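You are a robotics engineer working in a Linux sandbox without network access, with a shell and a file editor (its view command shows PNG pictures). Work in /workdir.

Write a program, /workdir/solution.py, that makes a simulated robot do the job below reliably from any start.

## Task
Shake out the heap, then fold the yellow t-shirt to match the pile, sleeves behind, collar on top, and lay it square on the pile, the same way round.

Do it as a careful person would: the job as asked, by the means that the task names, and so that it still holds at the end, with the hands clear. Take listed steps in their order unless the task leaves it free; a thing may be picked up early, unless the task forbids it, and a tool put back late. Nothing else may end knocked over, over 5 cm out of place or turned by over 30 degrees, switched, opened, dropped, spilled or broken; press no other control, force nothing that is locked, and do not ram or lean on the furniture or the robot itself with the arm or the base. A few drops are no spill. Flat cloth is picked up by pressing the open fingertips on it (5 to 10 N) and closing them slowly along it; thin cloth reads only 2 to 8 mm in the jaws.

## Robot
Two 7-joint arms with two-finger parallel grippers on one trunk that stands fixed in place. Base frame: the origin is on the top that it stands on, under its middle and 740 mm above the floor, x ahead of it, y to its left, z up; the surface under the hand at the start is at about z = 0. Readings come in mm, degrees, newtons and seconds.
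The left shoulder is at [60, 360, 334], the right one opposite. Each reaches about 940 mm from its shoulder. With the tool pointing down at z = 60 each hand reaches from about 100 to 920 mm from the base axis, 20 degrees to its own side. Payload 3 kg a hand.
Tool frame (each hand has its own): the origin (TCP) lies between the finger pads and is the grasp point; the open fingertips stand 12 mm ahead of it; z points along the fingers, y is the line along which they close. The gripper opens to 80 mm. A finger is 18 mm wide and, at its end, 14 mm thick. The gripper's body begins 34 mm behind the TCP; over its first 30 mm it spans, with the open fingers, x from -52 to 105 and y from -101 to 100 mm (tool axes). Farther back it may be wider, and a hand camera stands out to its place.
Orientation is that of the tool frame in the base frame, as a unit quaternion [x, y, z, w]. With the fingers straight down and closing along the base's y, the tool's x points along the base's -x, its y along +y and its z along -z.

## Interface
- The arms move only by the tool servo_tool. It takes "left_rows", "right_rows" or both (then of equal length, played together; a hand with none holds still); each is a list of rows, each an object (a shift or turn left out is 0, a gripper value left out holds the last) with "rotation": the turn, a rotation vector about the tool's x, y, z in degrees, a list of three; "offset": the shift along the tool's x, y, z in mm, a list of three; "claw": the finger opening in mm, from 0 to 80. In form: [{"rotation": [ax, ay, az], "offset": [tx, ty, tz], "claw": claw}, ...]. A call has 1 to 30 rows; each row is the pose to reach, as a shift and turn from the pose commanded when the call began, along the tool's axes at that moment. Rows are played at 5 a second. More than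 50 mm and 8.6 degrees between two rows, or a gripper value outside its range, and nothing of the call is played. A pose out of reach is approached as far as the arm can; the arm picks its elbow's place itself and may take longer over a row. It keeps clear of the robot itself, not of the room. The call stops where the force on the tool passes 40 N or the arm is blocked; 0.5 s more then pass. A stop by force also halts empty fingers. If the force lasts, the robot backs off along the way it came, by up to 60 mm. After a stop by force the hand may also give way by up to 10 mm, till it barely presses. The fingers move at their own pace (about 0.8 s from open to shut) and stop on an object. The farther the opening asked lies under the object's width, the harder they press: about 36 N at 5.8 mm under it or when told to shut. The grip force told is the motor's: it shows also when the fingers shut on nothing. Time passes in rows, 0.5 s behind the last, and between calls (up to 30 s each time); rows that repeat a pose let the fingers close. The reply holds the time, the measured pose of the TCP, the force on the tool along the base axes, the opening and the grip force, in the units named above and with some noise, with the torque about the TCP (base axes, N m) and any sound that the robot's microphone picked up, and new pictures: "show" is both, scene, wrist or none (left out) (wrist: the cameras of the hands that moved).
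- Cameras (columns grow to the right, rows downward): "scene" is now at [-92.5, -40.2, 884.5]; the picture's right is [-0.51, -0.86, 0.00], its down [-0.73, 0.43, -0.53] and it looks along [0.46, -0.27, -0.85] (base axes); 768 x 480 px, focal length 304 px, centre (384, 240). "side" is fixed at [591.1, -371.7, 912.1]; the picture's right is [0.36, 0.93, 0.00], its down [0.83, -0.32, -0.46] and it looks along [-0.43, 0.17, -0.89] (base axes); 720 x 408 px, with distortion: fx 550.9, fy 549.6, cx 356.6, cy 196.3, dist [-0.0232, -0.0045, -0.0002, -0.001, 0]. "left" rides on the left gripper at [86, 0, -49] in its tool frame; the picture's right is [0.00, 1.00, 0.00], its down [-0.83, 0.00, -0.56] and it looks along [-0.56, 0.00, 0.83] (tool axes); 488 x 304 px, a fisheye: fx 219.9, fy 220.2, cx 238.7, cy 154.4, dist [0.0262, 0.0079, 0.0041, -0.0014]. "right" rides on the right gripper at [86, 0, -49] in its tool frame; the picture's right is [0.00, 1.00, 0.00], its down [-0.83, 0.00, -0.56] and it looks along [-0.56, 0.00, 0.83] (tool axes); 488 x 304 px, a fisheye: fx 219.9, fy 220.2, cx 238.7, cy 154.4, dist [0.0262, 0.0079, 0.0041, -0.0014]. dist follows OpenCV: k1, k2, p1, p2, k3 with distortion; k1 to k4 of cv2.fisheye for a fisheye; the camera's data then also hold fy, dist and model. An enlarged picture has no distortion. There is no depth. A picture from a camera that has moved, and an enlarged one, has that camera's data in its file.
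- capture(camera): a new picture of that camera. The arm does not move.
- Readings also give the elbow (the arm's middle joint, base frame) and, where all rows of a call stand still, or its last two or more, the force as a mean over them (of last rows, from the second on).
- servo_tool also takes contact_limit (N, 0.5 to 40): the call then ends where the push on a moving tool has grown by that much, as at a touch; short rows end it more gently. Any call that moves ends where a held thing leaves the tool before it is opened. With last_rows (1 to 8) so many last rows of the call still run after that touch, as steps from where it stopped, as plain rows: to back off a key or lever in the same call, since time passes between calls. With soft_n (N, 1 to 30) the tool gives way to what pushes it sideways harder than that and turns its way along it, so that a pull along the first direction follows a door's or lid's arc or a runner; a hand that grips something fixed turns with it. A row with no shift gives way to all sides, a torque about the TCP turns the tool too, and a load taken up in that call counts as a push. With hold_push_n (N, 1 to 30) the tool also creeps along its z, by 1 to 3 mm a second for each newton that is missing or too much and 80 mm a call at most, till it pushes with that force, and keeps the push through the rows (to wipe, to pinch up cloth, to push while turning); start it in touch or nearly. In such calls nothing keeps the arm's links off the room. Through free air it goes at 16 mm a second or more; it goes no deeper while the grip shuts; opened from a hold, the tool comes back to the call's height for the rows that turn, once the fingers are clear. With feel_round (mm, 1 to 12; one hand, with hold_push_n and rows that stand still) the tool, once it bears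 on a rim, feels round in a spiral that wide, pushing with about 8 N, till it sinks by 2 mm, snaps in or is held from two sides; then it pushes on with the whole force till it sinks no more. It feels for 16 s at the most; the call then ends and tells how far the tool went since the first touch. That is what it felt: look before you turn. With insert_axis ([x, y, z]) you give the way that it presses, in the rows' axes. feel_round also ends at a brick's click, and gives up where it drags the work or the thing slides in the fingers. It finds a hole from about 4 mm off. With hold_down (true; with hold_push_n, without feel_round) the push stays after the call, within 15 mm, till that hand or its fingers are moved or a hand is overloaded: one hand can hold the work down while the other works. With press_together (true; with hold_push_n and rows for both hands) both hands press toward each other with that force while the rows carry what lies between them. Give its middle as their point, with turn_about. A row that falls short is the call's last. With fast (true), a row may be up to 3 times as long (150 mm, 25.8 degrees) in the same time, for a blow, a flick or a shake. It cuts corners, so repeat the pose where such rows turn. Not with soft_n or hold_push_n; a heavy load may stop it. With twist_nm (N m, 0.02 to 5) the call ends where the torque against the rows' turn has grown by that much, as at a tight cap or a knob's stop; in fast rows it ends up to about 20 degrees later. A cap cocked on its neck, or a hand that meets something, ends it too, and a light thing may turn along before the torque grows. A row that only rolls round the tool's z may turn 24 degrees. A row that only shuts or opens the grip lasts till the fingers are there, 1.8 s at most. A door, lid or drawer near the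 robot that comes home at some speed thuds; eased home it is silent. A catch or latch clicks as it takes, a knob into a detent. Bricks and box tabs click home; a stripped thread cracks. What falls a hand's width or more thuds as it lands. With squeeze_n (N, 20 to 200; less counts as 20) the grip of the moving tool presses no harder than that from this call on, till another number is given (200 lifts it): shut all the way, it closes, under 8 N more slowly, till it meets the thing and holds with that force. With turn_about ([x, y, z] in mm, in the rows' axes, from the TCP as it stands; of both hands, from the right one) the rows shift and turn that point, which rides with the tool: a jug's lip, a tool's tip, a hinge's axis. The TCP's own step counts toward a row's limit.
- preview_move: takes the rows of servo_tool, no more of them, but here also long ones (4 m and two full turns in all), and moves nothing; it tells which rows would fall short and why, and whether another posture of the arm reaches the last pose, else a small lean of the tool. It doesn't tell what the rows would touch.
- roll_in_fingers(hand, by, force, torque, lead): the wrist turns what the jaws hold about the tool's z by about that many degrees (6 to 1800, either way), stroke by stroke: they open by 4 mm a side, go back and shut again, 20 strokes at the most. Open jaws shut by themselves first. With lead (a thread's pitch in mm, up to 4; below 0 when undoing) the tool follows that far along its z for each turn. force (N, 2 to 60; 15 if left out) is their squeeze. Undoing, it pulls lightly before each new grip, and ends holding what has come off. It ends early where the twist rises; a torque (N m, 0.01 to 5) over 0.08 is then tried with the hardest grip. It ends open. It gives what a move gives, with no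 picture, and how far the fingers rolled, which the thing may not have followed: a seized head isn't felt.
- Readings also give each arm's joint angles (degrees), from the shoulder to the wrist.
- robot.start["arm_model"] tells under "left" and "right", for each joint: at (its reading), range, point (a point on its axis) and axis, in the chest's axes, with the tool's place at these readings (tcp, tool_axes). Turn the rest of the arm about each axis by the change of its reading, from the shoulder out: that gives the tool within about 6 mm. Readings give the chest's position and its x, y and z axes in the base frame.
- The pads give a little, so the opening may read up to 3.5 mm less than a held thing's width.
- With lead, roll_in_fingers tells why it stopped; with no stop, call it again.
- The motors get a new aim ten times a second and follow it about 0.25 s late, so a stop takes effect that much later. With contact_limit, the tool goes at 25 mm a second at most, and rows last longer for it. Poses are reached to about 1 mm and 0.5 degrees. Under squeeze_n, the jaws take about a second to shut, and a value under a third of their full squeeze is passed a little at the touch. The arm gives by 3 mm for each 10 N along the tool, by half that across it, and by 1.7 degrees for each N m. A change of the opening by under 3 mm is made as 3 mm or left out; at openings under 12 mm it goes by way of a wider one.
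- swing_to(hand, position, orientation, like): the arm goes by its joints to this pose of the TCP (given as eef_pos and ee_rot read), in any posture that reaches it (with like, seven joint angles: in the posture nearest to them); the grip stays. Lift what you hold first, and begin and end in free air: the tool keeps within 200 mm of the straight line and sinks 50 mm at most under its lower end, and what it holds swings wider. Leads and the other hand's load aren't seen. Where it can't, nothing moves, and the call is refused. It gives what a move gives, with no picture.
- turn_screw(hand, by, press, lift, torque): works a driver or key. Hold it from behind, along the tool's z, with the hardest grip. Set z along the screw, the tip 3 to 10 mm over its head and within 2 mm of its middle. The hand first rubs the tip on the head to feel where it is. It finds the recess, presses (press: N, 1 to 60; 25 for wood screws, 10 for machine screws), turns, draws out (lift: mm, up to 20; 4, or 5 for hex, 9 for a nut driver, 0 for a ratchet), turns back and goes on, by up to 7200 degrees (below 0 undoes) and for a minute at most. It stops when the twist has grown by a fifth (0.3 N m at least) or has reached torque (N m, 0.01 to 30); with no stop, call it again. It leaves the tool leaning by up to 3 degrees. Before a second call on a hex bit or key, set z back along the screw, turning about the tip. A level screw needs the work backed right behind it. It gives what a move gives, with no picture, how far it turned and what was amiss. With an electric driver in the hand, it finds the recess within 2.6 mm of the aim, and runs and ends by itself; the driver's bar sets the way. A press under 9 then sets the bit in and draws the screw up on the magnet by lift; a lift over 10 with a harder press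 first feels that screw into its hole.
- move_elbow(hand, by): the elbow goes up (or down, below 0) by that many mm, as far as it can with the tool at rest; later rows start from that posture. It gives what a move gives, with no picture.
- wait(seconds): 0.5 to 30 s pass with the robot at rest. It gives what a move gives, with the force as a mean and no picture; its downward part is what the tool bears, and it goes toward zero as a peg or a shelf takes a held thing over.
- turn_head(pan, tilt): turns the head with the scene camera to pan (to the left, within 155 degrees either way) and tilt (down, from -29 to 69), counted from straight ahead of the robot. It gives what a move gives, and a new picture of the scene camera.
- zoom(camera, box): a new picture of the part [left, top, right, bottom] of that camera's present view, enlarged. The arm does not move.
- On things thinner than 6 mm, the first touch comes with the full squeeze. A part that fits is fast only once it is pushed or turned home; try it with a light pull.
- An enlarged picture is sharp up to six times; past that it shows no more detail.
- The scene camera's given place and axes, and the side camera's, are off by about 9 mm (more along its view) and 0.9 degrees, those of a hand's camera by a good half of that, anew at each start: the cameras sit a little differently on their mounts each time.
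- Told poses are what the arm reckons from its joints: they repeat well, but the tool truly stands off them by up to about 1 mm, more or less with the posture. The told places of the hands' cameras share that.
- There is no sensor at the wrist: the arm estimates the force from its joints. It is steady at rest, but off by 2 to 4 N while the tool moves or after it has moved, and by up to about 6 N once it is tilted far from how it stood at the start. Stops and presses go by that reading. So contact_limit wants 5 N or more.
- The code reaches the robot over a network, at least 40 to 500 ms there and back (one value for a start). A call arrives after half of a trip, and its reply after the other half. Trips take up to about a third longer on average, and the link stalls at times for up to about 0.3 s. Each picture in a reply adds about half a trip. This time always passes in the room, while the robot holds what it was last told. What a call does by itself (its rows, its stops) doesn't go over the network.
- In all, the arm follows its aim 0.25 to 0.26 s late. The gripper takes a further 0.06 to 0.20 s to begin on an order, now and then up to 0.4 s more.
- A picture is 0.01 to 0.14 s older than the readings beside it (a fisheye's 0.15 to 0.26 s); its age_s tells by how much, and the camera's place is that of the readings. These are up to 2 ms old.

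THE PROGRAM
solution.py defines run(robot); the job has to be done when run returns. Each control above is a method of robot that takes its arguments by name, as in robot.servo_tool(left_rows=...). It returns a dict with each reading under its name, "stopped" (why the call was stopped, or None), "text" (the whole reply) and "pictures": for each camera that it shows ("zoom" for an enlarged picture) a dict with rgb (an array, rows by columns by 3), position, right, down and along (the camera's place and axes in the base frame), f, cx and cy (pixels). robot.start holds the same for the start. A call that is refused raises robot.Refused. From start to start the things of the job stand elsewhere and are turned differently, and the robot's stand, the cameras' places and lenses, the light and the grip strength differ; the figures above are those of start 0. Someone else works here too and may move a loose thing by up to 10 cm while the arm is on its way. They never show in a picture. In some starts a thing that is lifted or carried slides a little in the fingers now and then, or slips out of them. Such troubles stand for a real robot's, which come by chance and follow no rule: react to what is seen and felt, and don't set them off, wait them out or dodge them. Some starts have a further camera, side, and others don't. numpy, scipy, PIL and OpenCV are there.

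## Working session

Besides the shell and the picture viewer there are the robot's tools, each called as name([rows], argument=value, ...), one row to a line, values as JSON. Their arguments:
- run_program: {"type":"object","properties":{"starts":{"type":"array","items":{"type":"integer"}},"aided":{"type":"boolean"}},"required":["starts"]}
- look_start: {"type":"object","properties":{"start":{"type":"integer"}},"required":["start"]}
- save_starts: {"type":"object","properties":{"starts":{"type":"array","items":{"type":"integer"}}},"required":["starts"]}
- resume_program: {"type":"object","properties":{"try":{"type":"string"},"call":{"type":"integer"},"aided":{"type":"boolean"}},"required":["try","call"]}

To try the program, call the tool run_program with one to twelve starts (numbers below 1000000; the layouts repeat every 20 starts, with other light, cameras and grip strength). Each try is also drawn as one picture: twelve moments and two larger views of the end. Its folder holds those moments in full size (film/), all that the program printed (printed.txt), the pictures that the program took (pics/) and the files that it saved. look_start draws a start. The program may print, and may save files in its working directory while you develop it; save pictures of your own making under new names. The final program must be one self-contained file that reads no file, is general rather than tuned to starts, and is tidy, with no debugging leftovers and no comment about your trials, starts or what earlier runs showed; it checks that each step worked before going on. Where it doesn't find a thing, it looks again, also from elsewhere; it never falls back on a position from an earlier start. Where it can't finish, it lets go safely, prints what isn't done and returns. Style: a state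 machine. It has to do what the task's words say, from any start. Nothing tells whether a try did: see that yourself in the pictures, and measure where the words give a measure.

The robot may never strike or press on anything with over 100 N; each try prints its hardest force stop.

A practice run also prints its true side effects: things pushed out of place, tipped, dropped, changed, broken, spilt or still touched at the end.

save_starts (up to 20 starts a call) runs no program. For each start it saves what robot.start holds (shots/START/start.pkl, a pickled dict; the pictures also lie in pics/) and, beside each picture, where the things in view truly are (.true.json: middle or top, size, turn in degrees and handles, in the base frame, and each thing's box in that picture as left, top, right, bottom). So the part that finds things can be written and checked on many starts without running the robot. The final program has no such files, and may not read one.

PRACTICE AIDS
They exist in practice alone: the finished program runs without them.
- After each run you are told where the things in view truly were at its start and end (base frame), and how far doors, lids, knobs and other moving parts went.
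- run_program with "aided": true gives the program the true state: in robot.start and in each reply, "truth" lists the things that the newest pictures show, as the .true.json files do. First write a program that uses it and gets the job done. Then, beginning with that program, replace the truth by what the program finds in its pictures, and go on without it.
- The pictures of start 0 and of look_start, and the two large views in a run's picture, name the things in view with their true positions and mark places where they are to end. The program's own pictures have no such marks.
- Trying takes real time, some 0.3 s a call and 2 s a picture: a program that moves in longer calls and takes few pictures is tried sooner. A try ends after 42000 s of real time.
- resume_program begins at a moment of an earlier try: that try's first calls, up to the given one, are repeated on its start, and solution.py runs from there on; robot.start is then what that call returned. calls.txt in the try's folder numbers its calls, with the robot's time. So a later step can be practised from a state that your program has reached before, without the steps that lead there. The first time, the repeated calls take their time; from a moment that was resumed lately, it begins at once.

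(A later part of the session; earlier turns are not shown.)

```bash
cd /workdir; sed -n 1,470p dev/main.py
```

```text
"""Shake out a heaped t-shirt, fold it like those on the pile and lay it on them.

The shirt is opened by pinching, lifting, shaking and dragging it over the table. After each
such move its outline is matched with a pattern, which tells where to take hold next. Once it
lies flat and front up, both sides are folded behind it in one move, and the strip that results
is laid on the pile doubled over, collar on top.

Lengths are in mm and angles in degrees, in the base frame unless noted.
"""
import itertools
import math
import json, time  # DEV

import cv2
import numpy as np
from scipy.ndimage import gaussian_filter1d, maximum_filter1d
from scipy.optimize import least_squares
from scipy.spatial import cKDTree
from scipy.spatial.transform import Rotation

HANDS = ("left", "right")
BASE = {"left": np.array([60.0, 360.0]), "right": np.array([60.0, -360.0])}
REACH = (215, 790)              # distances from an arm's base at which it can pinch
WRIST = 207                     # from the TCP back to the wrist
LENS = np.array([86, 0, -49])   # the hand camera in the tool frame
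LENS_TILT = 34                  # lean of the tool that points its camera straight down
TABLE_X, TABLE_Y = (130, 595), (-735, 580)
OVER_WORK = (446, -370, 649)    # the place of the right hand's camera for a look at the shirt
HOVER, SWING_ROOM = 130, 330    # how high over the table and how far apart the hands swing
PINCH_OPENING, PINCH_PUSH, HELD_WIDTH = 34, 9, 0.8

# One half of the flat shirt as (across, along), from the middle of the hem to that of the neck.
PATTERN = np.array([[0, 0], [153, 0], [158, 255], [183, 238], [238, 312], [139, 386], [53, 430],
                    [30, 417], [0, 414]], float)
HEM, FLANK, UNDERARM, CUFF, SLEEVE, SHOULDER, NECK = range(7)   # the edges between these points
EDGE_WEIGHT = np.array([1, 0.7, 2.5, 1.5, 1.2, 1.2, 1.5, 1.5])
HEM_CORNER, SLEEVE_TIP, LENGTH = PATTERN[1], PATTERN[4], PATTERN[6, 1]
MARGIN = 22                     # how far inside an edge the cloth is pinched

MAX_MOVES = 30
PATIENCE = {"point": MAX_MOVES, "side": 3}      # how often in a row a hold may be used, if more than once
LOG, LIMIT = None, 72  # DEV
def say(*a): print(*a, file=LOG, flush=True)  # DEV
def ri(v): return [int(round(x)) for x in v]  # DEV


class Trouble(Exception):
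    """A step did not go as it should."""


# ------------------------------------------------------------------------------------ geometry

def direction(angle):
    return np.array([math.cos(math.radians(angle)), math.sin(math.radians(angle))])


def bearing(vector):
    return math.degrees(math.atan2(vector[1], vector[0]))


def wrap(angle, middle=0):
    return (angle - middle + 180) % 360 - 180 + middle


def turn_matrix(angle):
    return np.column_stack([direction(angle), direction(angle + 90)])


def distance(a, b):
    return float(np.linalg.norm(np.subtract(a, b)))


def pointing_down(yaw, lean=(0, 0)):
    """The tool turned by yaw about the vertical, its wrist leaning by the vector lean."""
    return (Rotation.from_rotvec([-lean[1], lean[0], 0], degrees=True)
            * Rotation.from_euler("z", yaw, degrees=True) * Rotation.from_quat([0, 1, 0, 0]))


def easing(hand, wrist, height):
    """The shift of a wrist that keeps its arm from folding up too tightly or stretching out too far."""
    outward = np.subtract(wrist, BASE[hand])
    radius = np.linalg.norm(outward)
    nearest = np.interp(height, [20, 200], [305, 345])
    farthest = 88 + math.sqrt(690 ** 2 - (height - 127) ** 2)
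    return (np.clip(radius, nearest, farthest) - radius) * outward / radius


def easing_lean(hand, place, height):
    shift = easing(hand, place, height)
    lean = math.degrees(math.asin(min(1, np.linalg.norm(shift) / WRIST)))
    return min(lean, np.interp(height, [20, 100], [15, 35])) * direction(bearing(shift))


def raised(poses, height):
    """The poses lifted together and, once clear of the cloth, shifted to ease the arms."""
    shift = sum(easing(hand, (position - rotation.apply([0, 0, WRIST]))[:2], position[2] + height)
                for hand, (position, rotation) in poses.items()) * np.interp(height, [35, 100], [0, 1])
    return {hand: (position + [*shift, height], rotation) for hand, (position, rotation) in poses.items()}


def pose(hand, place, height, yaw, lean=None):
    lean = easing_lean(hand, place, height) if lean is None else lean
    return np.array([*place, height], float), pointing_down(yaw, lean)


def pair(middle, height, span, heading):
    """Poses of both hands on a line; heading points from the right hand to the left."""
    half = direction(heading) * span / 2
    return {"left": pose("left", middle + half, height, heading - 180),
            "right": pose("right", middle - half, height, heading)}


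def close_pair(middle, height, span, heading, ahead=0):
    """As pair, for hands so close that they lean a little apart, and otherwise alike: by ahead or more."""
    along, forward = direction(heading), ahead * direction(heading - 90)
    places = {"left": middle + along * span / 2, "right": middle - along * span / 2}
    leans = {"left": forward + along * np.interp(heading, [30, 65], [12, 2]),
             "right": forward + along * np.interp(heading, [30, 65], [-1, -10])}
    common = np.interp(height, [20, 80], [0, 1]) * sum(
        easing_lean(hand, places[hand] + WRIST * np.radians(leans[hand]), height) for hand in HANDS)
    return {hand: pose(hand, places[hand], height, yaw, common + leans[hand])
            for hand, yaw in zip(HANDS, (heading - 180, heading))}


def can_pinch(hand, place):
    return (REACH[0] < distance(place, BASE[hand]) < REACH[1]
            and TABLE_X[0] < place[0] < TABLE_X[1] and TABLE_Y[0] < place[1] < TABLE_Y[1])


def can_hold(left, right):
    return (can_pinch("left", left) and can_pinch("right", right) and distance(left, right) > 230
            and distance(left, BASE["right"]) > 235 and 15 < wrap(bearing(left - right), 90) < 155)


# ---------------------------------------------------------------------------------------- arms

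class Arms:
    """Moves the hands to poses in the base frame and keeps the newest readings."""

    def __init__(self, robot):
        self.robot = robot
        self.readings = robot.start
        self.shut = set()
        self.t0 = time.time()  # DEV

    def report(self, tag):  # DEV
        s = self.readings  # DEV
        say("  %-9s r%d s%.0f" % (tag, time.time() - self.t0, s["time_s"]), " ".join("%s%s w%.1f f%s q%s el%s" % (h[0], ri(s[h + "_eef_pos"]), s[h + "_grip_width"], ri(s[h + "_ft_force"]), ri(s[h + "_joint angles"][:3]), ri(s[h + "_elbow"])) for h in HANDS).replace(", ", ","), (s.get("stopped") or "")[:80])  # DEV

    def snap(self, tag):  # DEV
        rgb = self.robot.capture(camera="right")["pictures"]["right"]["rgb"]  # DEV
        cv2.imwrite(f"snap_{self.readings['time_s']:05.1f}_{tag}.jpg", rgb[::-1, 391:87:-1, ::-1])  # DEV

    def call(self, name, **arguments):
        try:
            reply = getattr(self.robot, name)(**arguments)
        except self.robot.Refused as refusal:
            raise Trouble(f"{name} was refused: {refusal}") from refusal
        if "left_eef_pos" in reply:
            self.readings = reply
            self.report(name)  # DEV
        return reply

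    def pose(self, hand):
        return (np.array(self.readings[hand + "_eef_pos"], float),
                Rotation.from_quat(self.readings[hand + "_ee_rot"]))

    def holding(self):
        return {hand for hand in self.shut if self.readings[hand + "_grip_width"] > HELD_WIDTH}

    def check_hold(self):
        if self.holding() != self.shut:
            raise Trouble("the cloth is not in the fingers")

    def play(self, steps, claws=None, may_stop=False, **options):
        """Plays steps (each a pose per hand) as rows, with the given finger opening per row."""
        for first in range(0, len(steps), 30):
            rows = {}
            for hand in steps[0]:
                origin, frame = self.pose(hand)
                rows[hand + "_rows"] = [
                    {"offset": frame.inv().apply(step[hand][0] - origin).tolist(),
                     "rotation": (frame.inv() * step[hand][1]).as_rotvec(degrees=True).tolist(),
                     **({"claw": float(claws[i])} if claws else {})}
                    for i, step in enumerate(steps[first:first + 30], first)]
            stopped = self.call("servo_tool", **rows, **options)["stopped"]
            if stopped and may_stop:
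                return
            if stopped:
                raise Trouble(stopped)

    def move(self, *waypoints, stride=46, claw=None, **options):
        """Goes through the waypoints in straight lines and checks that the hands arrive."""
        steps, last = [], {hand: self.pose(hand) for hand in waypoints[0]}
        for goal in waypoints:
            shift = {hand: goal[hand][0] - last[hand][0] for hand in goal}
            turn = {hand: (goal[hand][1] * last[hand][1].inv()).as_rotvec(degrees=True) for hand in goal}
            count = max(1, *(math.ceil(max(np.linalg.norm(shift[hand]) / stride,
                                           np.linalg.norm(turn[hand]) / 7.5)) for hand in goal))
            steps += [{hand: (last[hand][0] + shift[hand] * part,
                              Rotation.from_rotvec(turn[hand] * part, degrees=True) * last[hand][1])
                       for hand in goal} for part in np.arange(1, count + 1) / count]
            last = goal
        self.play(steps, None if claw is None else [claw] * len(steps), **options)
        if not options.get("may_stop") and any(distance(self.pose(hand)[0], last[hand][0]) > 12 for hand in last):
            say("   TEXT", self.readings["text"][:100], self.readings["text"][-200:])  # DEV
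            raise Trouble("a hand fell short of its goal")

    def swing(self, hand, goal):
        """Goes to the pose by the joints, ending with the elbow up."""
        position, rotation = goal
        side = -1 if hand == "left" else 1
        azimuth = bearing((position - rotation.apply([0, 0, WRIST]))[:2] - BASE[hand])
        roll = wrap(side * (azimuth - bearing(rotation.apply([0, 1, 0])) + 90), -45)
        posture = [side * azimuth, 0.0, 0.0, 120.0, 0.0, 60.0, float(np.clip(roll, -205, 115))]
        for _ in range(3):
            try:
                reply = self.call("swing_to", hand=hand, position=position.tolist(),
                                  orientation=rotation.as_quat().tolist(), like=posture)
            except Trouble:     # no way was found and nothing moved
                say("   no way")  # DEV
                continue
            if reply["stopped"] or distance(self.pose(hand)[0], position) > 12:
                raise Trouble(reply["stopped"] or "a hand fell short of its goal")
            return
        self.move({hand: goal})

    def shifted(self, hands, shift):
        return {hand: (self.pose(hand)[0] + shift, self.pose(hand)[1]) for hand in hands}

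    def pinch(self, grips, opening):
        """Presses the open fingertips on the cloth at these poses and shuts them along it."""
        hover = raised(grips, HOVER)
        room = max(0, SWING_ROOM - distance(grips["left"][0], grips["right"][0])) if "left" in grips else 0
        self.swing("right", (hover["right"][0] + [0.2 * room, -room, 0], hover["right"][1]))
        if "left" in grips:
            self.swing("left", hover["left"])
        self.move(hover, *(raised(grips, height) for height in (60, 33, 21)), claw=opening)
        self.shut = set(grips)
        self.play([self.shifted(grips, 0)] * 5, [opening] * 4 + [0], hold_push_n=PINCH_PUSH)
        self.check_hold()

    def pull_taut(self, middle, height, heading, longest, slack):
        """Moves the hands apart until the cloth resists; returns their distance less the slack."""
        self.move(pair(middle, height, longest, heading), stride=10, contact_limit=5, may_stop=True)
        self.check_hold()
        span = distance(self.pose("left")[0], self.pose("right")[0]) - slack
        self.move(pair(middle, height, span, heading))
        return span

    def shake(self):
        jerks = [(55, 0, 45)] * 2 + [(-55, 0, -35)] * 2
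        self.play([self.shifted(self.shut, shift) for shift in jerks * 2 + [0] * 3], fast=True)
        self.check_hold()

    def release(self, hands, opening=45):
        """Opens the fingers and draws them up out of the cloth."""
        self.shut -= set(hands)
        steps = [raised(self.shifted(hands, 0), height) for height in (0, 12, 35, 60, 85, 105)]
        self.play(steps, [opening] * len(steps))

    def park_left(self):
        parked = pose("left", (450, 380), 300, 0)
        if distance(self.pose("left")[0], parked[0]) > 12:
            self.swing("left", parked)

    def photograph(self, lens, yaw=0, tilt=0):
        """A picture from the right hand's camera, brought to the place lens."""
        rotation = pointing_down(yaw, direction(yaw) * (LENS_TILT + tilt))
        self.swing("right", (np.array(lens, float) - rotation.apply(LENS), rotation))
        self.call("wait", seconds=0.5)
        return self.call("zoom", camera="right", box=[130, 30, 350, 230])["pictures"]["zoom"]


# -------------------------------------------------------------------------------------- vision

class Camera:
    """A picture from the hand camera, corrected for the error of its mount (shift and turn)."""

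    def __init__(self, picture, error):
        axes = np.array([picture["right"], picture["down"], picture["along"]], float)
        self.rgb = picture["rgb"]
        self.position = np.array(picture["position"]) + error[:3] @ axes
        self.axes = Rotation.from_rotvec(error[3:], degrees=True).as_matrix() @ axes
        self.focal = picture["f"]
        self.centre = np.array([picture["cx"], picture["cy"]]) - 0.5

    def rays(self, pixels):
        rays = np.column_stack([(pixels - self.centre) / self.focal, np.ones(len(pixels))]) @ self.axes
        return rays / np.linalg.norm(rays, axis=1, keepdims=True)

    def pixels(self, points):
        local = (points - self.position) @ self.axes.T
        return (local[..., :2] / local[..., 2:] * self.focal + self.centre).astype(np.float32)


def mount_error(pictures):
    """The error of the camera's mount at which the rays to features seen in two pictures meet."""
    sift, features, matches = cv2.SIFT_create(600, contrastThreshold=0.02), [], []
    for picture in pictures:
        grey = cv2.createCLAHE(3, (4, 4)).apply(cv2.cvtColor(picture["rgb"], cv2.COLOR_RGB2GRAY))
        points, marks = sift.detectAndCompute(grey[:int(0.92 * len(grey))], None)   # above the fingers
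        features.append((np.array([point.pt for point in points]), marks))
    for i, (here, these) in enumerate(features):
        for j, (there, those) in enumerate(features[:i]):
            if min(len(here), len(there)) > 1:
                good = [a for a, b in cv2.BFMatcher().knnMatch(these, those, k=2) if a.distance < 0.75 * b.distance]
                matches.append((i, j, here[[a.queryIdx for a in good]], there[[a.trainIdx for a in good]]))

    def residuals(error, tolerance):
        cameras = [Camera(picture, error) for picture in pictures]
        terms = [error / [8, 8, 12, 1, 1, 1]]
        for i, j, here, there in matches:
            a, b, base = cameras[i].rays(here), cameras[j].rays(there), cameras[j].position - cameras[i].position
            gap = np.cross(a, b) @ base * cameras[i].focal / np.sqrt(
                (np.cross(a, base) ** 2).sum(1) + (np.cross(b, base) ** 2).sum(1))
            terms.append(np.sign(gap) * tolerance * np.sqrt(np.log1p((gap / tolerance) ** 2)))
        return np.concatenate(terms)

    error = np.zeros(6)
    for tolerance in (4, 1, 0.5):
        error = least_squares(residuals, error, args=(tolerance,)).x
    return error


class TopView:
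    """A picture redrawn as a map of the plane at some height."""
    CELL = 1.5

    def __init__(self, camera, height):
        self.origin = np.array([700, camera.position[1] + 400])
        self.rgb = self.resample(camera, height)
        self.colour = cv2.GaussianBlur(self.rgb, (0, 0), 1.0).astype(np.float32) + 4
        x, y = np.moveaxis(self.places, -1, 0)
        self.on_table = (x > TABLE_X[0]) & (x < TABLE_X[1]) & (y > TABLE_Y[0]) & (y < TABLE_Y[1]) & self.rgb.any(2)

    def resample(self, camera, height):
        self.places = self.origin - self.CELL * np.moveaxis(np.mgrid[:420, :534], 0, -1)
        pixels = camera.pixels(np.dstack([self.places, np.full(self.places.shape[:2], height)]))
        return cv2.remap(camera.rgb, pixels, None, cv2.INTER_LINEAR)

    def yellow(self):
        red, green, blue = np.moveaxis(self.colour, -1, 0)
        mask = ((blue < 0.52 * green) & (green > 0.52 * red) & (green < red) & (red > 35)).astype(np.uint8)
        broad = cv2.morphologyEx(mask, cv2.MORPH_OPEN, np.ones((13, 1)))   # not the table's narrow trim
        mask = np.where(self.places[..., 0] > TABLE_X[1] - 10, broad, mask)
        return mask * (self.places[..., 1] > TABLE_Y[0])

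    def shirt(self):
        return Outline.largest(self, self.yellow())

    def top_of_pile(self):
        """The largest patch of one colour that is neither the table nor the shirt."""
        tint = np.log(self.colour[..., [0, 2]] / self.colour[..., 1:2])
        free = self.on_table & (cv2.dilate(self.yellow(), np.ones((7, 7))) == 0)
        from_table = np.linalg.norm(tint - np.median(tint[free], 0), axis=2)
        patch = Outline.largest(self, free & (from_table > 0.35))
        if patch is None:
            return None
        from_own = np.linalg.norm(tint - np.median(tint[patch.mask], 0), axis=2)
        return Outline.largest(self, free & (from_own < from_table))


class Outline:
    """A patch in a top view, with its edge as evenly spaced points, counterclockwise, and outward normals."""
    STEP = 3

    @classmethod
    def largest(cls, view, mask):
        mask = cv2.morphologyEx(mask.astype(np.uint8), cv2.MORPH_OPEN, np.ones((3, 3)))
        mask = cv2.morphologyEx(mask, cv2.MORPH_CLOSE, np.ones((3, 3)))
        contour = max(cv2.findContours(mask, cv2.RETR_EXTERNAL, cv2.CHAIN_APPROX_NONE)[0],
                      key=cv2.contourArea, default=None)
        if contour is None or cv2.contourArea(contour) * view.CELL ** 2 < 6000:
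            return None
        return cls(view, contour, mask)

    def __init__(self, view, contour, coloured):
        self.view = view
        self.mask = cv2.drawContours(np.zeros_like(coloured), [contour], 0, 1, -1) > 0
        self.points = view.places[self.mask]
        self.area = len(self.points) * view.CELL ** 2
        self.print_points = view.places[self.mask & (coloured == 0)]
        edge = gaussian_filter1d(view.places[contour[:, 0, 1], contour[:, 0, 0]], 2, axis=0, mode="wrap")
        if cv2.contourArea(edge.astype(np.float32), True) < 0:
            edge = edge[::-1]
        edge = np.vstack([edge, edge[0]])
        walked = np.append(0, np.cumsum(np.linalg.norm(np.diff(edge, axis=0), axis=1)))
        self.edge = np.column_stack([np.interp(np.arange(0, walked[-1], self.STEP), walked, axis) for axis in edge.T])
        tangent = np.roll(self.edge, -2, 0) - np.roll(self.edge, 2, 0)
        self.normals = tangent[:, ::-1] * [1, -1] / (np.linalg.norm(tangent, axis=1, keepdims=True) + 1e-9)

    def corners(self, inset):
        """The pointed places of the edge, sharpest first: (tip, place to pinch, bluntness)."""
        radius, found = 40, []
        near = cKDTree(self.points).query_ball_point(self.edge, radius)
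        bluntness = np.array([len(inside) for inside in near]) * self.view.CELL ** 2 / (math.pi * radius ** 2)
        for i in np.argsort(bluntness):
            tip = self.edge[i]
            if bluntness[i] < 0.45 and all(distance(tip, other[0]) > 45 for other in found):
                inward = bearing(self.points[near[i]].mean(0) - tip)
                found.append((tip, tip + inset * direction(inward), bluntness[i]))
        return found

    def foothold(self, place, yaw, opening):
        """The place nearest to this one at which both open fingertips stand well on the cloth."""
        near = self.points[np.linalg.norm(self.points - place, axis=1) < 28]
        cloth, edge = cKDTree(self.points), cKDTree(self.edge)
        for shift in (-1, 0, 1):
            tips = near + shift * (opening / 2 + 7) * direction(yaw + 90)
            near = near[(cloth.query(tips)[0] < self.view.CELL) & (edge.query(tips)[0] > 7)]
        return min(near, key=lambda point: distance(point, place), default=place)

    def walk(self, index, length):
        """The point of the edge so far counterclockwise from the one with this index."""
        return self.edge[(index + round(length / self.STEP)) % len(self.edge)]

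    def bend(self, index, reach):
        """How far the edge turns here, seen over the length reach either way; convex is positive."""
        here = self.walk(index, 0)
        return wrap(bearing(self.walk(index, reach) - here) - bearing(here - self.walk(index, -reach)))

    def inside(self, index, length):
        """A place to pinch beside the edge, so far from this index; None where the edge is not straight."""
        chord = self.walk(index, length + 18) - self.walk(index, length - 18)
        if np.linalg.norm(chord) < 33:
            return None
        return self.walk(index, length) + MARGIN * direction(bearing(chord) + 90)

    def neckline(self, facing):
        """The indices of the two horns between which the neckline opens towards the bearing facing."""
        bends = np.array([self.bend(index, 12) for index in range(len(self.edge))])
        horns = np.nonzero((bends > 22) & (bends == maximum_filter1d(bends, 9, mode="wrap")))[0]
        outermost, found = (self.edge @ direction(facing)).max(), []
        for first, second in itertools.permutations(horns, 2):
            chord = self.edge[second] - self.edge[first]
            between = np.roll(self.edge, -first, 0)[:(second - first) % len(self.edge) + 1]
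            depth = (between - between[0]) @ direction(bearing(chord) + 90)
            if (82 < np.linalg.norm(chord) < 122 and len(between) * self.STEP < 140
                    and abs(wrap(bearing(chord) - 90 - facing)) < 45 and 3.5 < depth[len(depth) // 2] < 36
                    and depth.min() > -4.5 and (between @ direction(facing)).max() > outermost - 45):
                found.append((bends[first] + bends[second], first, second))
        return max(found)[1:] if found else None

    def square_corner(self, facing):
        """The index of the corner that stands out most towards the bearing facing, if it is about square."""
        outermost = int((self.edge @ direction(facing)).argmax())
        index = max(range(outermost - 5, outermost + 6), key=lambda near: self.bend(near, 21))
        return index if 55 < self.bend(index, 21) < 125 else None

    def showing_print(self):
        return len(self.print_points) * self.view.CELL ** 2 > 300


class Match:
    """The place of the pattern that agrees best with an outline, and which of its edges agree."""

    def __init__(self, outline, expected_angle=None):
        points, normals, labels = [], [], []
        for side in (1, -1):
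            for edge, (a, b) in enumerate(zip(PATTERN, PATTERN[1:])):
                count = round(distance(a, b) / 5)
                points += [(a + (b - a) * (i + 0.5) / count) * [side, 1] for i in range(count)]
                normals += [direction(bearing(b - a) - 90) * [side, 1]] * count
                labels += [(side, edge)] * count
        self.points, self.normals = np.array(points), np.array(normals)
        self.sides, self.edges = np.array(labels).T
        self.weights = EDGE_WEIGHT[self.edges]
        self.outline, self.expected_angle = outline, expected_angle
        self.tree = cKDTree(np.column_stack([outline.edge, outline.normals * 16]))
```

```bash
cd /workdir; sed -n 470,930p dev/main.py
```

```text
        self.tree = cKDTree(np.column_stack([outline.edge, outline.normals * 16]))
        guesses = sorted((self.vote(angle) for angle in range(0, 360, 4)), key=lambda guess: -guess[0])
        self.score, self.angle, self.origin, self.agrees = max(
            (self.refine(angle, origin) for _, angle, origin in guesses[:40]), key=lambda fit: fit[0])

    def vote(self, angle, cell=6, cells=200):
        turn, edge = turn_matrix(angle), self.outline.edge[::2]
        i, k = np.nonzero(self.outline.normals[::2] @ turn @ self.normals.T > 0.95)
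        corner = edge.mean(0) - cell * cells / 2
        index = np.clip((edge[i] - self.points[k] @ turn.T - corner) // cell, 0, cells - 1).astype(int)
        votes = np.bincount(index @ [cells, 1], self.weights[k], cells ** 2).reshape(cells, cells)
        votes = cv2.GaussianBlur(votes, (0, 0), 1.2)
        best = np.unravel_index(votes.argmax(), votes.shape)
        return votes[best], angle, corner + (np.array(best) + 0.5) * cell

    def refine(self, angle, origin):
        for tolerance in (14, 12, 10, 9, 8, 8, 8):
            turn = turn_matrix(angle)
            points, normals = self.points @ turn.T + origin, self.normals @ turn.T
            gaps, nearest = self.tree.query(np.column_stack([points, normals * 16]))
            weights = self.weights * np.exp(-(gaps / tolerance) ** 2)
            middle = points.mean(0)
            levers = ((points - middle) * normals[:, ::-1]) @ [1, -1] * math.radians(1)
            slopes = np.column_stack([normals, levers])
            misses = ((self.outline.edge[nearest] - points) * normals).sum(1)
            step = np.linalg.solve(slopes.T * weights @ slopes + np.diag([0.5, 0.5, 1.5]), slopes.T * weights @ misses)
            angle, origin = angle + step[2], turn_matrix(step[2]) @ (origin - middle) + middle + step[:2]
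        agrees = np.exp(-(gaps / 12) ** 4)
        hem_clear = all(agrees[(self.edges == edge) & (self.sides == side)].mean() > least
                        for edge, least in ((HEM, 0.7), (FLANK, 0.3)) for side in (1, -1))
        as_expected = self.expected_angle is not None and abs(wrap(angle - self.expected_angle)) < 22
        return 5 * agrees @ self.weights + 250 * hem_clear + 200 * as_expected, angle, origin, agrees

    def place(self, point, side=1):
        return turn_matrix(self.angle) @ np.multiply(point, [side, 1]) + self.origin

    def local(self, place, side=1):
        return (place - self.origin) @ turn_matrix(self.angle) * [side, 1]

    def share(self, edge, side=1):
        """The part of this edge of the pattern that lies on the outline."""
        return self.agrees[(self.edges == edge) & (self.sides == side)].mean()

    def inside_edge(self, across, along):
        """A place to pinch where the outline crosses this line of the pattern near its hem or shoulder."""
        edge = self.local(self.outline.edge)
        crossing = edge[(np.abs(edge[:, 0] - across) < 2.5) & (np.abs(edge[:, 1] - along) < 25), 1]
        if not len(crossing):
            return None
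        return self.place([across, crossing.mean() + math.copysign(MARGIN, LENGTH / 2 - along)])

    def trusted(self):
        return self.score > 700


class Oblong:
    """The smallest rectangle round a folded garment; heading points from its collar to its other end."""

    def __init__(self, outline):
        _, sides, angle = cv2.minAreaRect(outline.edge.astype(np.float32))
        self.heading = angle if sides[0] > sides[1] else angle + 90
        along = outline.points @ direction(self.heading)
        if (along < along.min() + 14).sum() > (along > along.max() - 14).sum():   # the collar end is notched
            self.heading += 180
        self.heading = wrap(self.heading)
        turn = turn_matrix(self.heading)
        self.local = outline.points @ turn
        low, high = self.local.min(0), self.local.max(0)
        self.length, self.width = high - low + outline.view.CELL
        self.middle = turn @ (low + high) / 2
        self.local -= (low + high) / 2
        self.fill = outline.area / (self.length * self.width)

    def place(self, along, across=0):
        return self.middle + turn_matrix(self.heading) @ [along, across]

    def flanks(self, from_collar):
        """Where the two long edges lie, so far from the collar end."""
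        across = self.local[np.abs(self.local[:, 0] + self.length / 2 - from_collar) < 8, 1]
        return np.array([across.min(), across.max()]) if len(across) else np.zeros(2)


# ----------------------------------------------------------------------------------------- job

class Job:
    """The state machine: each state does one step and returns the next state."""

    def __init__(self, robot):
        self.arms = Arms(robot)
        self.error = np.zeros(6)    # of the hand camera's mount
        self.pile = None
        self.pile_height = 0.0
        self.pile_edge = 0.0        # the least y of the pile
        self.border = 0.0           # the y at which the free part of the table ends
        self.outline = None         # of the shirt, as last seen
        self.hold = None            # the name of the hold that the next move takes
        self.grips = None           # its places: left and right, or right alone
        self.history = []           # the holds of the moves made so far
        self.misses = 0             # tries in a row that did not get through
        self.undone = "the shirt is not shaken out"
        self.looks = 0  # DEV
        self.variant = int(abs(robot.start.get("left_eef_pos", [0])[0]) * 10)  # DEV

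    def run(self):
        state = self.survey
        while state is not None:
            say(state.__name__.upper())  # DEV
            try:
                state = state()
            except Trouble as trouble:
                print(f"{state.__name__}: {trouble}")
                say("TROUBLE", trouble)  # DEV
                self.misses += 1
                state = self.recover if self.misses < 8 else self.give_up
        if self.undone:
            print("Not done:", self.undone)

    # ---- looking

    def view(self, lens, yaw, height):
        self.arms.park_left()
        view = TopView(Camera(self.arms.photograph(lens, yaw), self.error), height)
        self.keep(view)  # DEV
        return view

    def keep(self, view):  # DEV
        self.looks += 1  # DEV
        cv2.imwrite(f"top_{self.looks:02d}.png", view.rgb[:, :, ::-1])  # DEV
        truth = self.arms.readings.get("truth", [])  # DEV
        json.dump({"origin": view.origin.tolist(), "truth": truth, "time": self.arms.readings["time_s"]}, open(f"top_{self.looks:02d}.json", "w"))  # DEV
        say("look", self.looks, [([ri(c) for c in t["own_corners"]], ri(t["neck"]), t["lies_open"], t["top_z"]) for t in truth if "own_corners" in t])  # DEV

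    def find_pile(self):
        """Measures the pile from two places; its top is at the height at which both views agree."""
        self.arms.park_left()
        for lens in ((410, 40, 560), (410, 200, 520), (410, -150, 620), OVER_WORK):
            outline = TopView(Camera(self.arms.photograph(lens, -90), self.error), self.pile_height).top_of_pile()
            if outline is not None:
                break
        else:
            raise Trouble("the pile is not to be seen")
        x, y = outline.points.mean(0)
        cameras = [Camera(self.arms.photograph((x + shift, y - 40, 480), -90), self.error) for shift in (-60, 60)]
        for _ in range(2):
            outlines = [TopView(camera, self.pile_height).top_of_pile() for camera in cameras]
            if None in outlines:
                raise Trouble("the pile is not to be seen")
            offset = outlines[0].points[:, 0].mean() - outlines[1].points[:, 0].mean()
            apart = cameras[1].position[0] - cameras[0].position[0]
            self.pile_height += (cameras[0].position[2] - self.pile_height) * offset / (offset + apart)
        self.pile = Oblong(TopView(cameras[1], self.pile_height).top_of_pile())
        self.pile_edge = outlines[0].points[:, 1].min()
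        self.border = float(np.clip(self.pile_edge, -130, -70))
        say("pile", self.pile.middle.round(1), "%.1f %.0f x %.0f h %.1f" % (self.pile.heading + 90, self.pile.length, self.pile.width, self.pile_height), self.border, [t for t in self.arms.readings.get("truth", []) if "teal" in t["name"]])  # DEV

    def survey(self):
        """Calibrates the hand camera and finds the pile."""
        self.arms.park_left()
        views = [(OVER_WORK, 0, 0), ((446, -370, 600), 90, 0), ((446, -370, 600), -90, 0),
                 ((560, -400, 450), 0, 21), ((330, -250, 480), 0, -18)]
        self.error = mount_error([self.arms.photograph(*view) for view in views])
        say("mount", self.error.round(2).tolist())  # DEV
        self.find_pile()
        say("variant", self.variant % 2, self.variant // 2 % 2)  # DEV
        return self.inspect

    def inspect(self):
        """Looks at the shirt and chooses the next move."""
        if len(self.history) >= MAX_MOVES:
            return self.give_up
        self.outline = self.view(OVER_WORK, 0, 5).shirt()
        if self.outline is None:
            raise Trouble("the shirt is not to be seen")
        for self.hold, self.grips, state in self.options():
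            patience = PATIENCE.get(self.hold, 1)
            if self.history[-patience:] != [self.hold] * patience:
                say("   ->", self.hold, [ri(g) for g in self.grips])  # DEV
                if time.time() - self.arms.t0 > 60 * (LIMIT + 12 * (state == self.fold_sides) + 30 * (state == self.lay_on_pile)): return None  # DEV
                return state
        raise Trouble("the shirt lies out of reach")

    def options(self):
        """The moves that the shirt allows as it lies, best first: (hold, places to pinch, state)."""
        outline, last = self.outline, self.history[-1] if self.history else None
        corners = outline.corners(inset=24 + 7 * min(self.misses, 3))
        if last == "fold line":
            yield from self.strip_options()
        if last == "side":
            yield from self.landmark_options()
        match = Match(outline, 3 if last == "side" else None)
        say("   match %d angle %d" % (match.score, wrap(match.angle)), ri(match.origin), [[round(float(match.share(e, s)), 1) for e in range(7)] for s in (1, -1)], "print", len(outline.print_points) * 2.25, "area", outline.area)  # DEV
        json.dump([match.score, match.angle, match.origin.tolist()], open(f"fit_{self.looks:02d}.json", "w"))  # DEV
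        if match.trusted():
            yield from ((hold, grips, state) for hold, grips, state in self.pattern_options(match, corners)
                        if all(grip is not None for grip in grips) and can_hold(*grips))
        ends = [(a, b) for a in corners for b in corners if can_hold(a[1], b[1])]
        if last == "point" and ends:
            a, b = max(ends, key=lambda end: distance(end[0][0], end[1][0]) - 500 * (end[0][2] + end[1][2]))
            yield "ends", (a[1], b[1]), self.spread
        middle = outline.points.mean(0)
        tips = sorted(corners, key=lambda corner: 500 * corner[2] - distance(corner[0], middle))
        places = [place for _, place, _ in tips if can_pinch("right", place)]
        if places:
            yield "point", (places[self.misses // 2 % len(places)],), self.drag_out

    def pattern_options(self, match, corners):
        def hem_corner(side):
            near = [place for tip, place, _ in corners if distance(match.local(tip, side), HEM_CORNER) < 80]
            return near[0] if near else None

        def sleeve_tip(side):
            across, along = np.reshape([match.local(tip, side) for tip, _, _ in corners], (-1, 2)).T
            outward = np.where((along > 160) & (along < LENGTH), across, 0)
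            return corners[outward.argmax()][1] if outward.max(initial=0) > HEM_CORNER[0] + 25 else None

        def shoulder(across):
            return match.inside_edge(across, np.interp(across, PATTERN[6:3:-1, 0], PATTERN[6:3:-1, 1]))

        for across in range(135, 60, -10):
            yield "side", (shoulder(across), hem_corner(1)), self.turn_over
        yield "side", (sleeve_tip(1), hem_corner(1)), self.turn_over
        for side in (1, -1):
            yield "diagonal", (sleeve_tip(side), hem_corner(-side)), self.spread
        for side in (1, -1):
            yield "sleeves", (sleeve_tip(side), sleeve_tip(-side)), self.spread

    def landmark_options(self):
        """The shirt lies open, collar to the left: holds are measured from its neckline and far hem corner."""
        outline = self.outline
        horns, corner = outline.neckline(90), outline.square_corner(-45)
        say("   landmarks", horns, corner, "print", len(outline.print_points) * 2.25, "area", outline.area)  # DEV
        if horns is None or corner is None:
            return
        hold, across, state = (("fold line", self.fold_line(), self.fold_sides) if outline.showing_print()
                               else ("side", 120, self.turn_over))
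        grips = outline.inside(horns[0], (44 - across) / 0.89), outline.inside(corner, across - 150)
        if all(grip is not None for grip in grips) and can_hold(*grips) and 336 - 0.6 * (across - 88) < distance(*grips) < 385:
            yield hold, grips, state

    def fold_line(self):
        """How far from the middle of the shirt it is pinched for the first fold."""
        if self.variant % 2: return self.pile.width / 2  # DEV
        return self.pile.width / 2 - 3

    def strip_options(self):
        """Both sides are folded in: a neat strip is taken across its middle."""
        strip = Oblong(self.outline)
        levels = np.array([70, 120, 170, 220, 270, 320, strip.length - 40])
        flanks = np.array([strip.flanks(level) for level in levels])
        slope, shift = np.polyfit(levels, flanks.mean(1), 1)
        flanks -= (shift + slope * levels)[:, None]
        horns = self.outline.neckline(strip.heading + 180)
        collar = None if horns is None else (self.outline.edge[list(horns)].mean(0) - strip.middle) @ direction(strip.heading + 90) - shift
        say("   strip %.0f x %.0f heading %.0f fill %.2f slope %.3f collar %s" % (strip.length, strip.width, strip.heading, strip.fill, slope, collar), ri(strip.middle), flanks.round().tolist())  # DEV
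        if strip.length > LENGTH - 30 and strip.width < self.pile.width + 30 and np.ptp(flanks[3]) > 140:
            level = self.pile.length + 4
            middle = strip.place(level - strip.length / 2, strip.flanks(level).mean())
            half = direction(strip.heading + 90 + math.degrees(slope)) * (np.ptp(strip.flanks(level)) / 2 - 17)
            if can_pinch("left", middle + half) and can_pinch("right", middle - half):
                yield "middle", (middle + half, middle - half), self.lay_on_pile

    # ---- moving the cloth

    def opening(self):
        """Wider after each pinch that has failed."""
        return PINCH_OPENING + 5 * min(self.misses, 2)

    def take(self, lift_to, height, heading):
        """Pinches the two grips and lifts them over the place lift_to."""
        left, right = self.grips
        begin = wrap(bearing(left - right), 90)
        yaws = np.array([begin - 180, min(begin, bearing(right - BASE["right"]) + 195)])
        leans = [np.zeros(2), np.zeros(2)]
        if left[1] > self.border - 110:     # keeps the gripper's body off the pile
            yaws[0], leans[0] = -90, direction(-90) * 12
        if distance(right, BASE["right"]) < 295:
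            yaws[1], leans[1] = bearing(right - BASE["right"]), easing_lean("right", right, 60)
        left, right = places = [self.outline.foothold(place, yaw, self.opening()) for place, yaw in zip(self.grips, yaws)]
        span, begin = distance(left, right), wrap(bearing(left - right), 90)
        say("   foothold", ri(left - self.grips[0]), ri(right - self.grips[1]), "yaws", ri(yaws))  # DEV
        self.arms.pinch({hand: pose(hand, place, 0, yaw, lean)
                         for hand, place, yaw, lean in zip(HANDS, places, yaws, leans)}, self.opening())
        waypoints = [self.arms.shifted(HANDS, [0, 0, 25])]
        for part, level in ((0.1, 110), (0.35, 0.5 * height), (0.7, 0.8 * height), (1, height)):
            middle = (left + right) / 2 * (1 - part) + np.multiply(lift_to, part)
            half = direction(begin + (heading - begin) * part) * span / 2
            turned = yaws * (1 - part) + np.array([heading - 180, heading]) * part
            waypoints.append({"left": pose("left", middle + half, level, turned[0]),
                              "right": pose("right", middle - half, level, turned[1])})
        self.arms.move(*waypoints)
        self.arms.check_hold()

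    def moved(self):
        self.history.append(self.hold)
        self.misses = 0
        return self.inspect

    def drag_down(self, span, start_x, height, end):
        """Lays the hanging cloth out by drawing it over the table towards the robot."""
        begin = np.array([start_x, end[1]])
        slope = [pair(begin + (end - begin) * part, height + (24 - height) * min(1, 1.06 * part), span, 95 + 5 * part)
                 for part in np.linspace(0, 1, 15)]
        self.arms.move(slope[0], slope[0], *slope)
        self.arms.check_hold()
        self.arms.release(HANDS)

    def drag_out(self):
        """Lifts the shirt by one point, shakes it out and lays it down lengthwise."""
        place, = self.grips
        yaw = bearing(place - BASE["right"])
        place = self.outline.foothold(place, yaw, self.opening())
        self.arms.pinch({"right": pose("right", place, 0, yaw, easing_lean("right", place, 60))}, self.opening())
        self.arms.move(self.arms.shifted(["right"], [0, 0, 30]),
                       {"right": pose("right", (410, 0.8 * place[1] - 110), 220, 0)},
                       {"right": pose("right", (420, -560), 560, 0)})
        self.arms.shake()
        self.trail_right()
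        return self.moved()

    def trail_right(self):
        self.arms.move({"right": pose("right", (420, -625), 530, 0)},
                       {"right": pose("right", (420, self.border - 85), 40, 0)})
        self.arms.release(["right"])

    def spread(self):
        """Lifts the shirt by two corners, pulls them taut, shakes it and lays it out."""
        middle = np.array([450.0, self.border - 275])
        self.take(middle, 440, 90)
        span = self.arms.pull_taut(middle, 440, 90, longest=515, slack=12)
        self.arms.shake()
        if span > 400:
            self.drag_down(span, 625, 350, np.array([255, self.border - 35 - span / 2]))
        else:
            self.drag_down(span, 625, 400, np.array([260, middle[1] - 40]))
        return self.moved()

    def turn_over(self):
        """Lifts the shirt by its far side and lays it flat, other face up."""
        middle = np.array([420.0, self.border - 305])
        self.take(middle, 435, 90)
        span = self.arms.pull_taut(middle, 435, 90, longest=420, slack=6)
        self.arms.shake()
        self.drag_down(span, 640, 410, np.array([235, middle[1]]))
        self.undone = "the shirt is not folded"
        return self.moved()

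    def fold_sides(self):
        """Folds both sides behind the shirt, which lies front up.

        Lifted along one fold line, that side hangs behind it. The other side is laid on the
        table, and the body is then laid back over it.
        """
        heading, width = 119, 2 * self.fold_line() - 1
        outward = direction(heading - 90)
        end = np.array([427, min(-292, self.pile_edge - 235)]) + outward * (width / 2 - 6)
        to_flank, to_tip = width / 2 + HEM_CORNER[0], width / 2 + SLEEVE_TIP[0]
        flank = to_flank - 2 * width - 4     # where the free flank has to lie, from the end
        begin = end + outward * (flank + 1.1 * (to_tip + 15 - to_flank))
        clear = begin + [-25, -45]
        self.take(clear, to_tip + 60, 105)
        span = self.arms.pull_taut(clear, to_tip + 60, 105, longest=395, slack=5)
        self.arms.shake()
        turn = flank - (to_flank - width) - 8
        path = [(turn * (1 - part), 22 + (width - 22) * (1 - part) + 30 * math.sin(math.pi * part))
                for part in np.linspace(0, 1, 9)]
        top = pair(begin, to_tip + 15, span, heading)
        waypoints = [pair(end + outward * shift, height, span, heading) for shift, height in path[:1] + path]
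        for poses in waypoints:     # keeps the gripper's body off the pile
            position, rotation = poses["left"]
            lean = np.interp(position[2], [40, 120], [10, 0]) * direction(heading + 180)
            poses["left"] = position, pointing_down(0, lean) * pointing_down(0).inv() * rotation
        self.arms.move(pair(begin, to_tip + 45, span, heading), top, top, top, *waypoints, stride=30)
        self.arms.check_hold()
        self.arms.release(HANDS, 30)
        self.undone = "the shirt is not folded in half and laid on the pile"
        return self.moved()

    def lay_on_pile(self):
        """Lifts the strip across its middle, so that it hangs doubled, and draws it onto the pile, collar on top."""
        self.find_pile()
        left, right = self.grips
        span, begin, middle = distance(left, right), bearing(left - right), (left + right) / 2
        pile, top, heading = self.pile, self.pile_height + 11, self.pile.heading + 90
        self.arms.pinch({hand: (position * [1, 1, 0], rotation) for hand, (position, rotation)
                         in close_pair(middle, 20, span, begin).items()}, self.opening() + 4)
        clear = pile.length + 28        # the height at which the ends hang clear of the table
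        self.arms.move(*(close_pair(middle, height, span, begin) for height in (40, 80, 130, 190, clear)), stride=25)
        self.arms.check_hold()
        near, far = -pile.length / 2 - 40, pile.length / 2 - 15
        if self.variant // 2 % 2: near += 20  # DEV
        over = pile.place(near)
        carry = [close_pair(middle + (over - middle) * part, clear + (top + 5) * min(1, 2 * part), span,
                            begin + (heading - begin) * min(1, 1.3 * part)) for part in (0.2, 0.4, 0.6, 0.8, 1, 1, 1)]
        self.arms.move(*carry, stride=30)
        self.arms.check_hold()
        self.arms.snap("over")  # DEV
        arc = [close_pair(pile.place(near + (far - near) * math.sin(angle)),
                          top + 24 + (clear - top - 12) * math.cos(angle), span, heading, 15 * math.sin(angle))
               for angle in np.linspace(0, math.pi / 2, 11)]
        self.arms.move(*arc, stride=35)
        self.arms.check_hold()
        self.arms.snap("down")  # DEV
        self.arms.release(HANDS, 36)
        self.misses = 0
        return self.check_pile

    def check_pile(self):
        """Measures the folded shirt against the pile."""
        x, y = self.pile.middle
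        outline = self.view((x, y - 40, 480), -90, self.pile_height + 29).shirt()
        if outline is None:
            raise Trouble("the shirt is not on the pile")
        folded = Oblong(outline)
        say("final %.0f x %.0f fill %.2f turn %.1f" % (folded.length, folded.width, folded.fill, wrap(folded.heading - self.pile.heading)), "off", ((folded.middle - self.pile.middle) @ turn_matrix(self.pile.heading)).round(1))  # DEV
        self.arms.photograph((x + 20, y - 260, 300), -90, 10)  # DEV
        self.undone = None
        return None

    # ---- trouble

    def recover(self):
        """Puts down what the hands still hold, on the free part of the table, and looks again."""
        arms = self.arms
        holding = arms.holding()
        keeper = "right" if "right" in holding else "left" if holding else None
        if keeper and arms.pose(keeper)[0][2] < 80:
            keeper = None
        free = [hand for hand in HANDS if hand != keeper]
        low = [hand for hand in free if arms.pose(hand)[0][2] < HOVER - 20]
        arms.shut -= set(free)
        arms.move(arms.shifted(free, 0), arms.shifted(free, 0), claw=45, may_stop=True)
        if low:
            arms.release(low)
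        if keeper == "right":
            arms.park_left()
            self.trail_right()
            self.history.append("point")
        elif keeper == "left":
            arms.swing("right", pose("right", (400, -640), 400, 0))
            arms.move({"left": pose("left", (400, -220), 450, -90)}, {"left": pose("left", (380, -320), 60, -90)})
            arms.release(["left"])
        return self.inspect if self.pile else self.survey

    def give_up(self):
        """Lets go where the hands are."""
        try:
            self.arms.release(HANDS)
        except Trouble as trouble:
            print("letting go:", trouble)
        return None


def run(robot):
    global LOG; LOG = open("log.txt", "w")  # DEV
    Job(robot).run()
```

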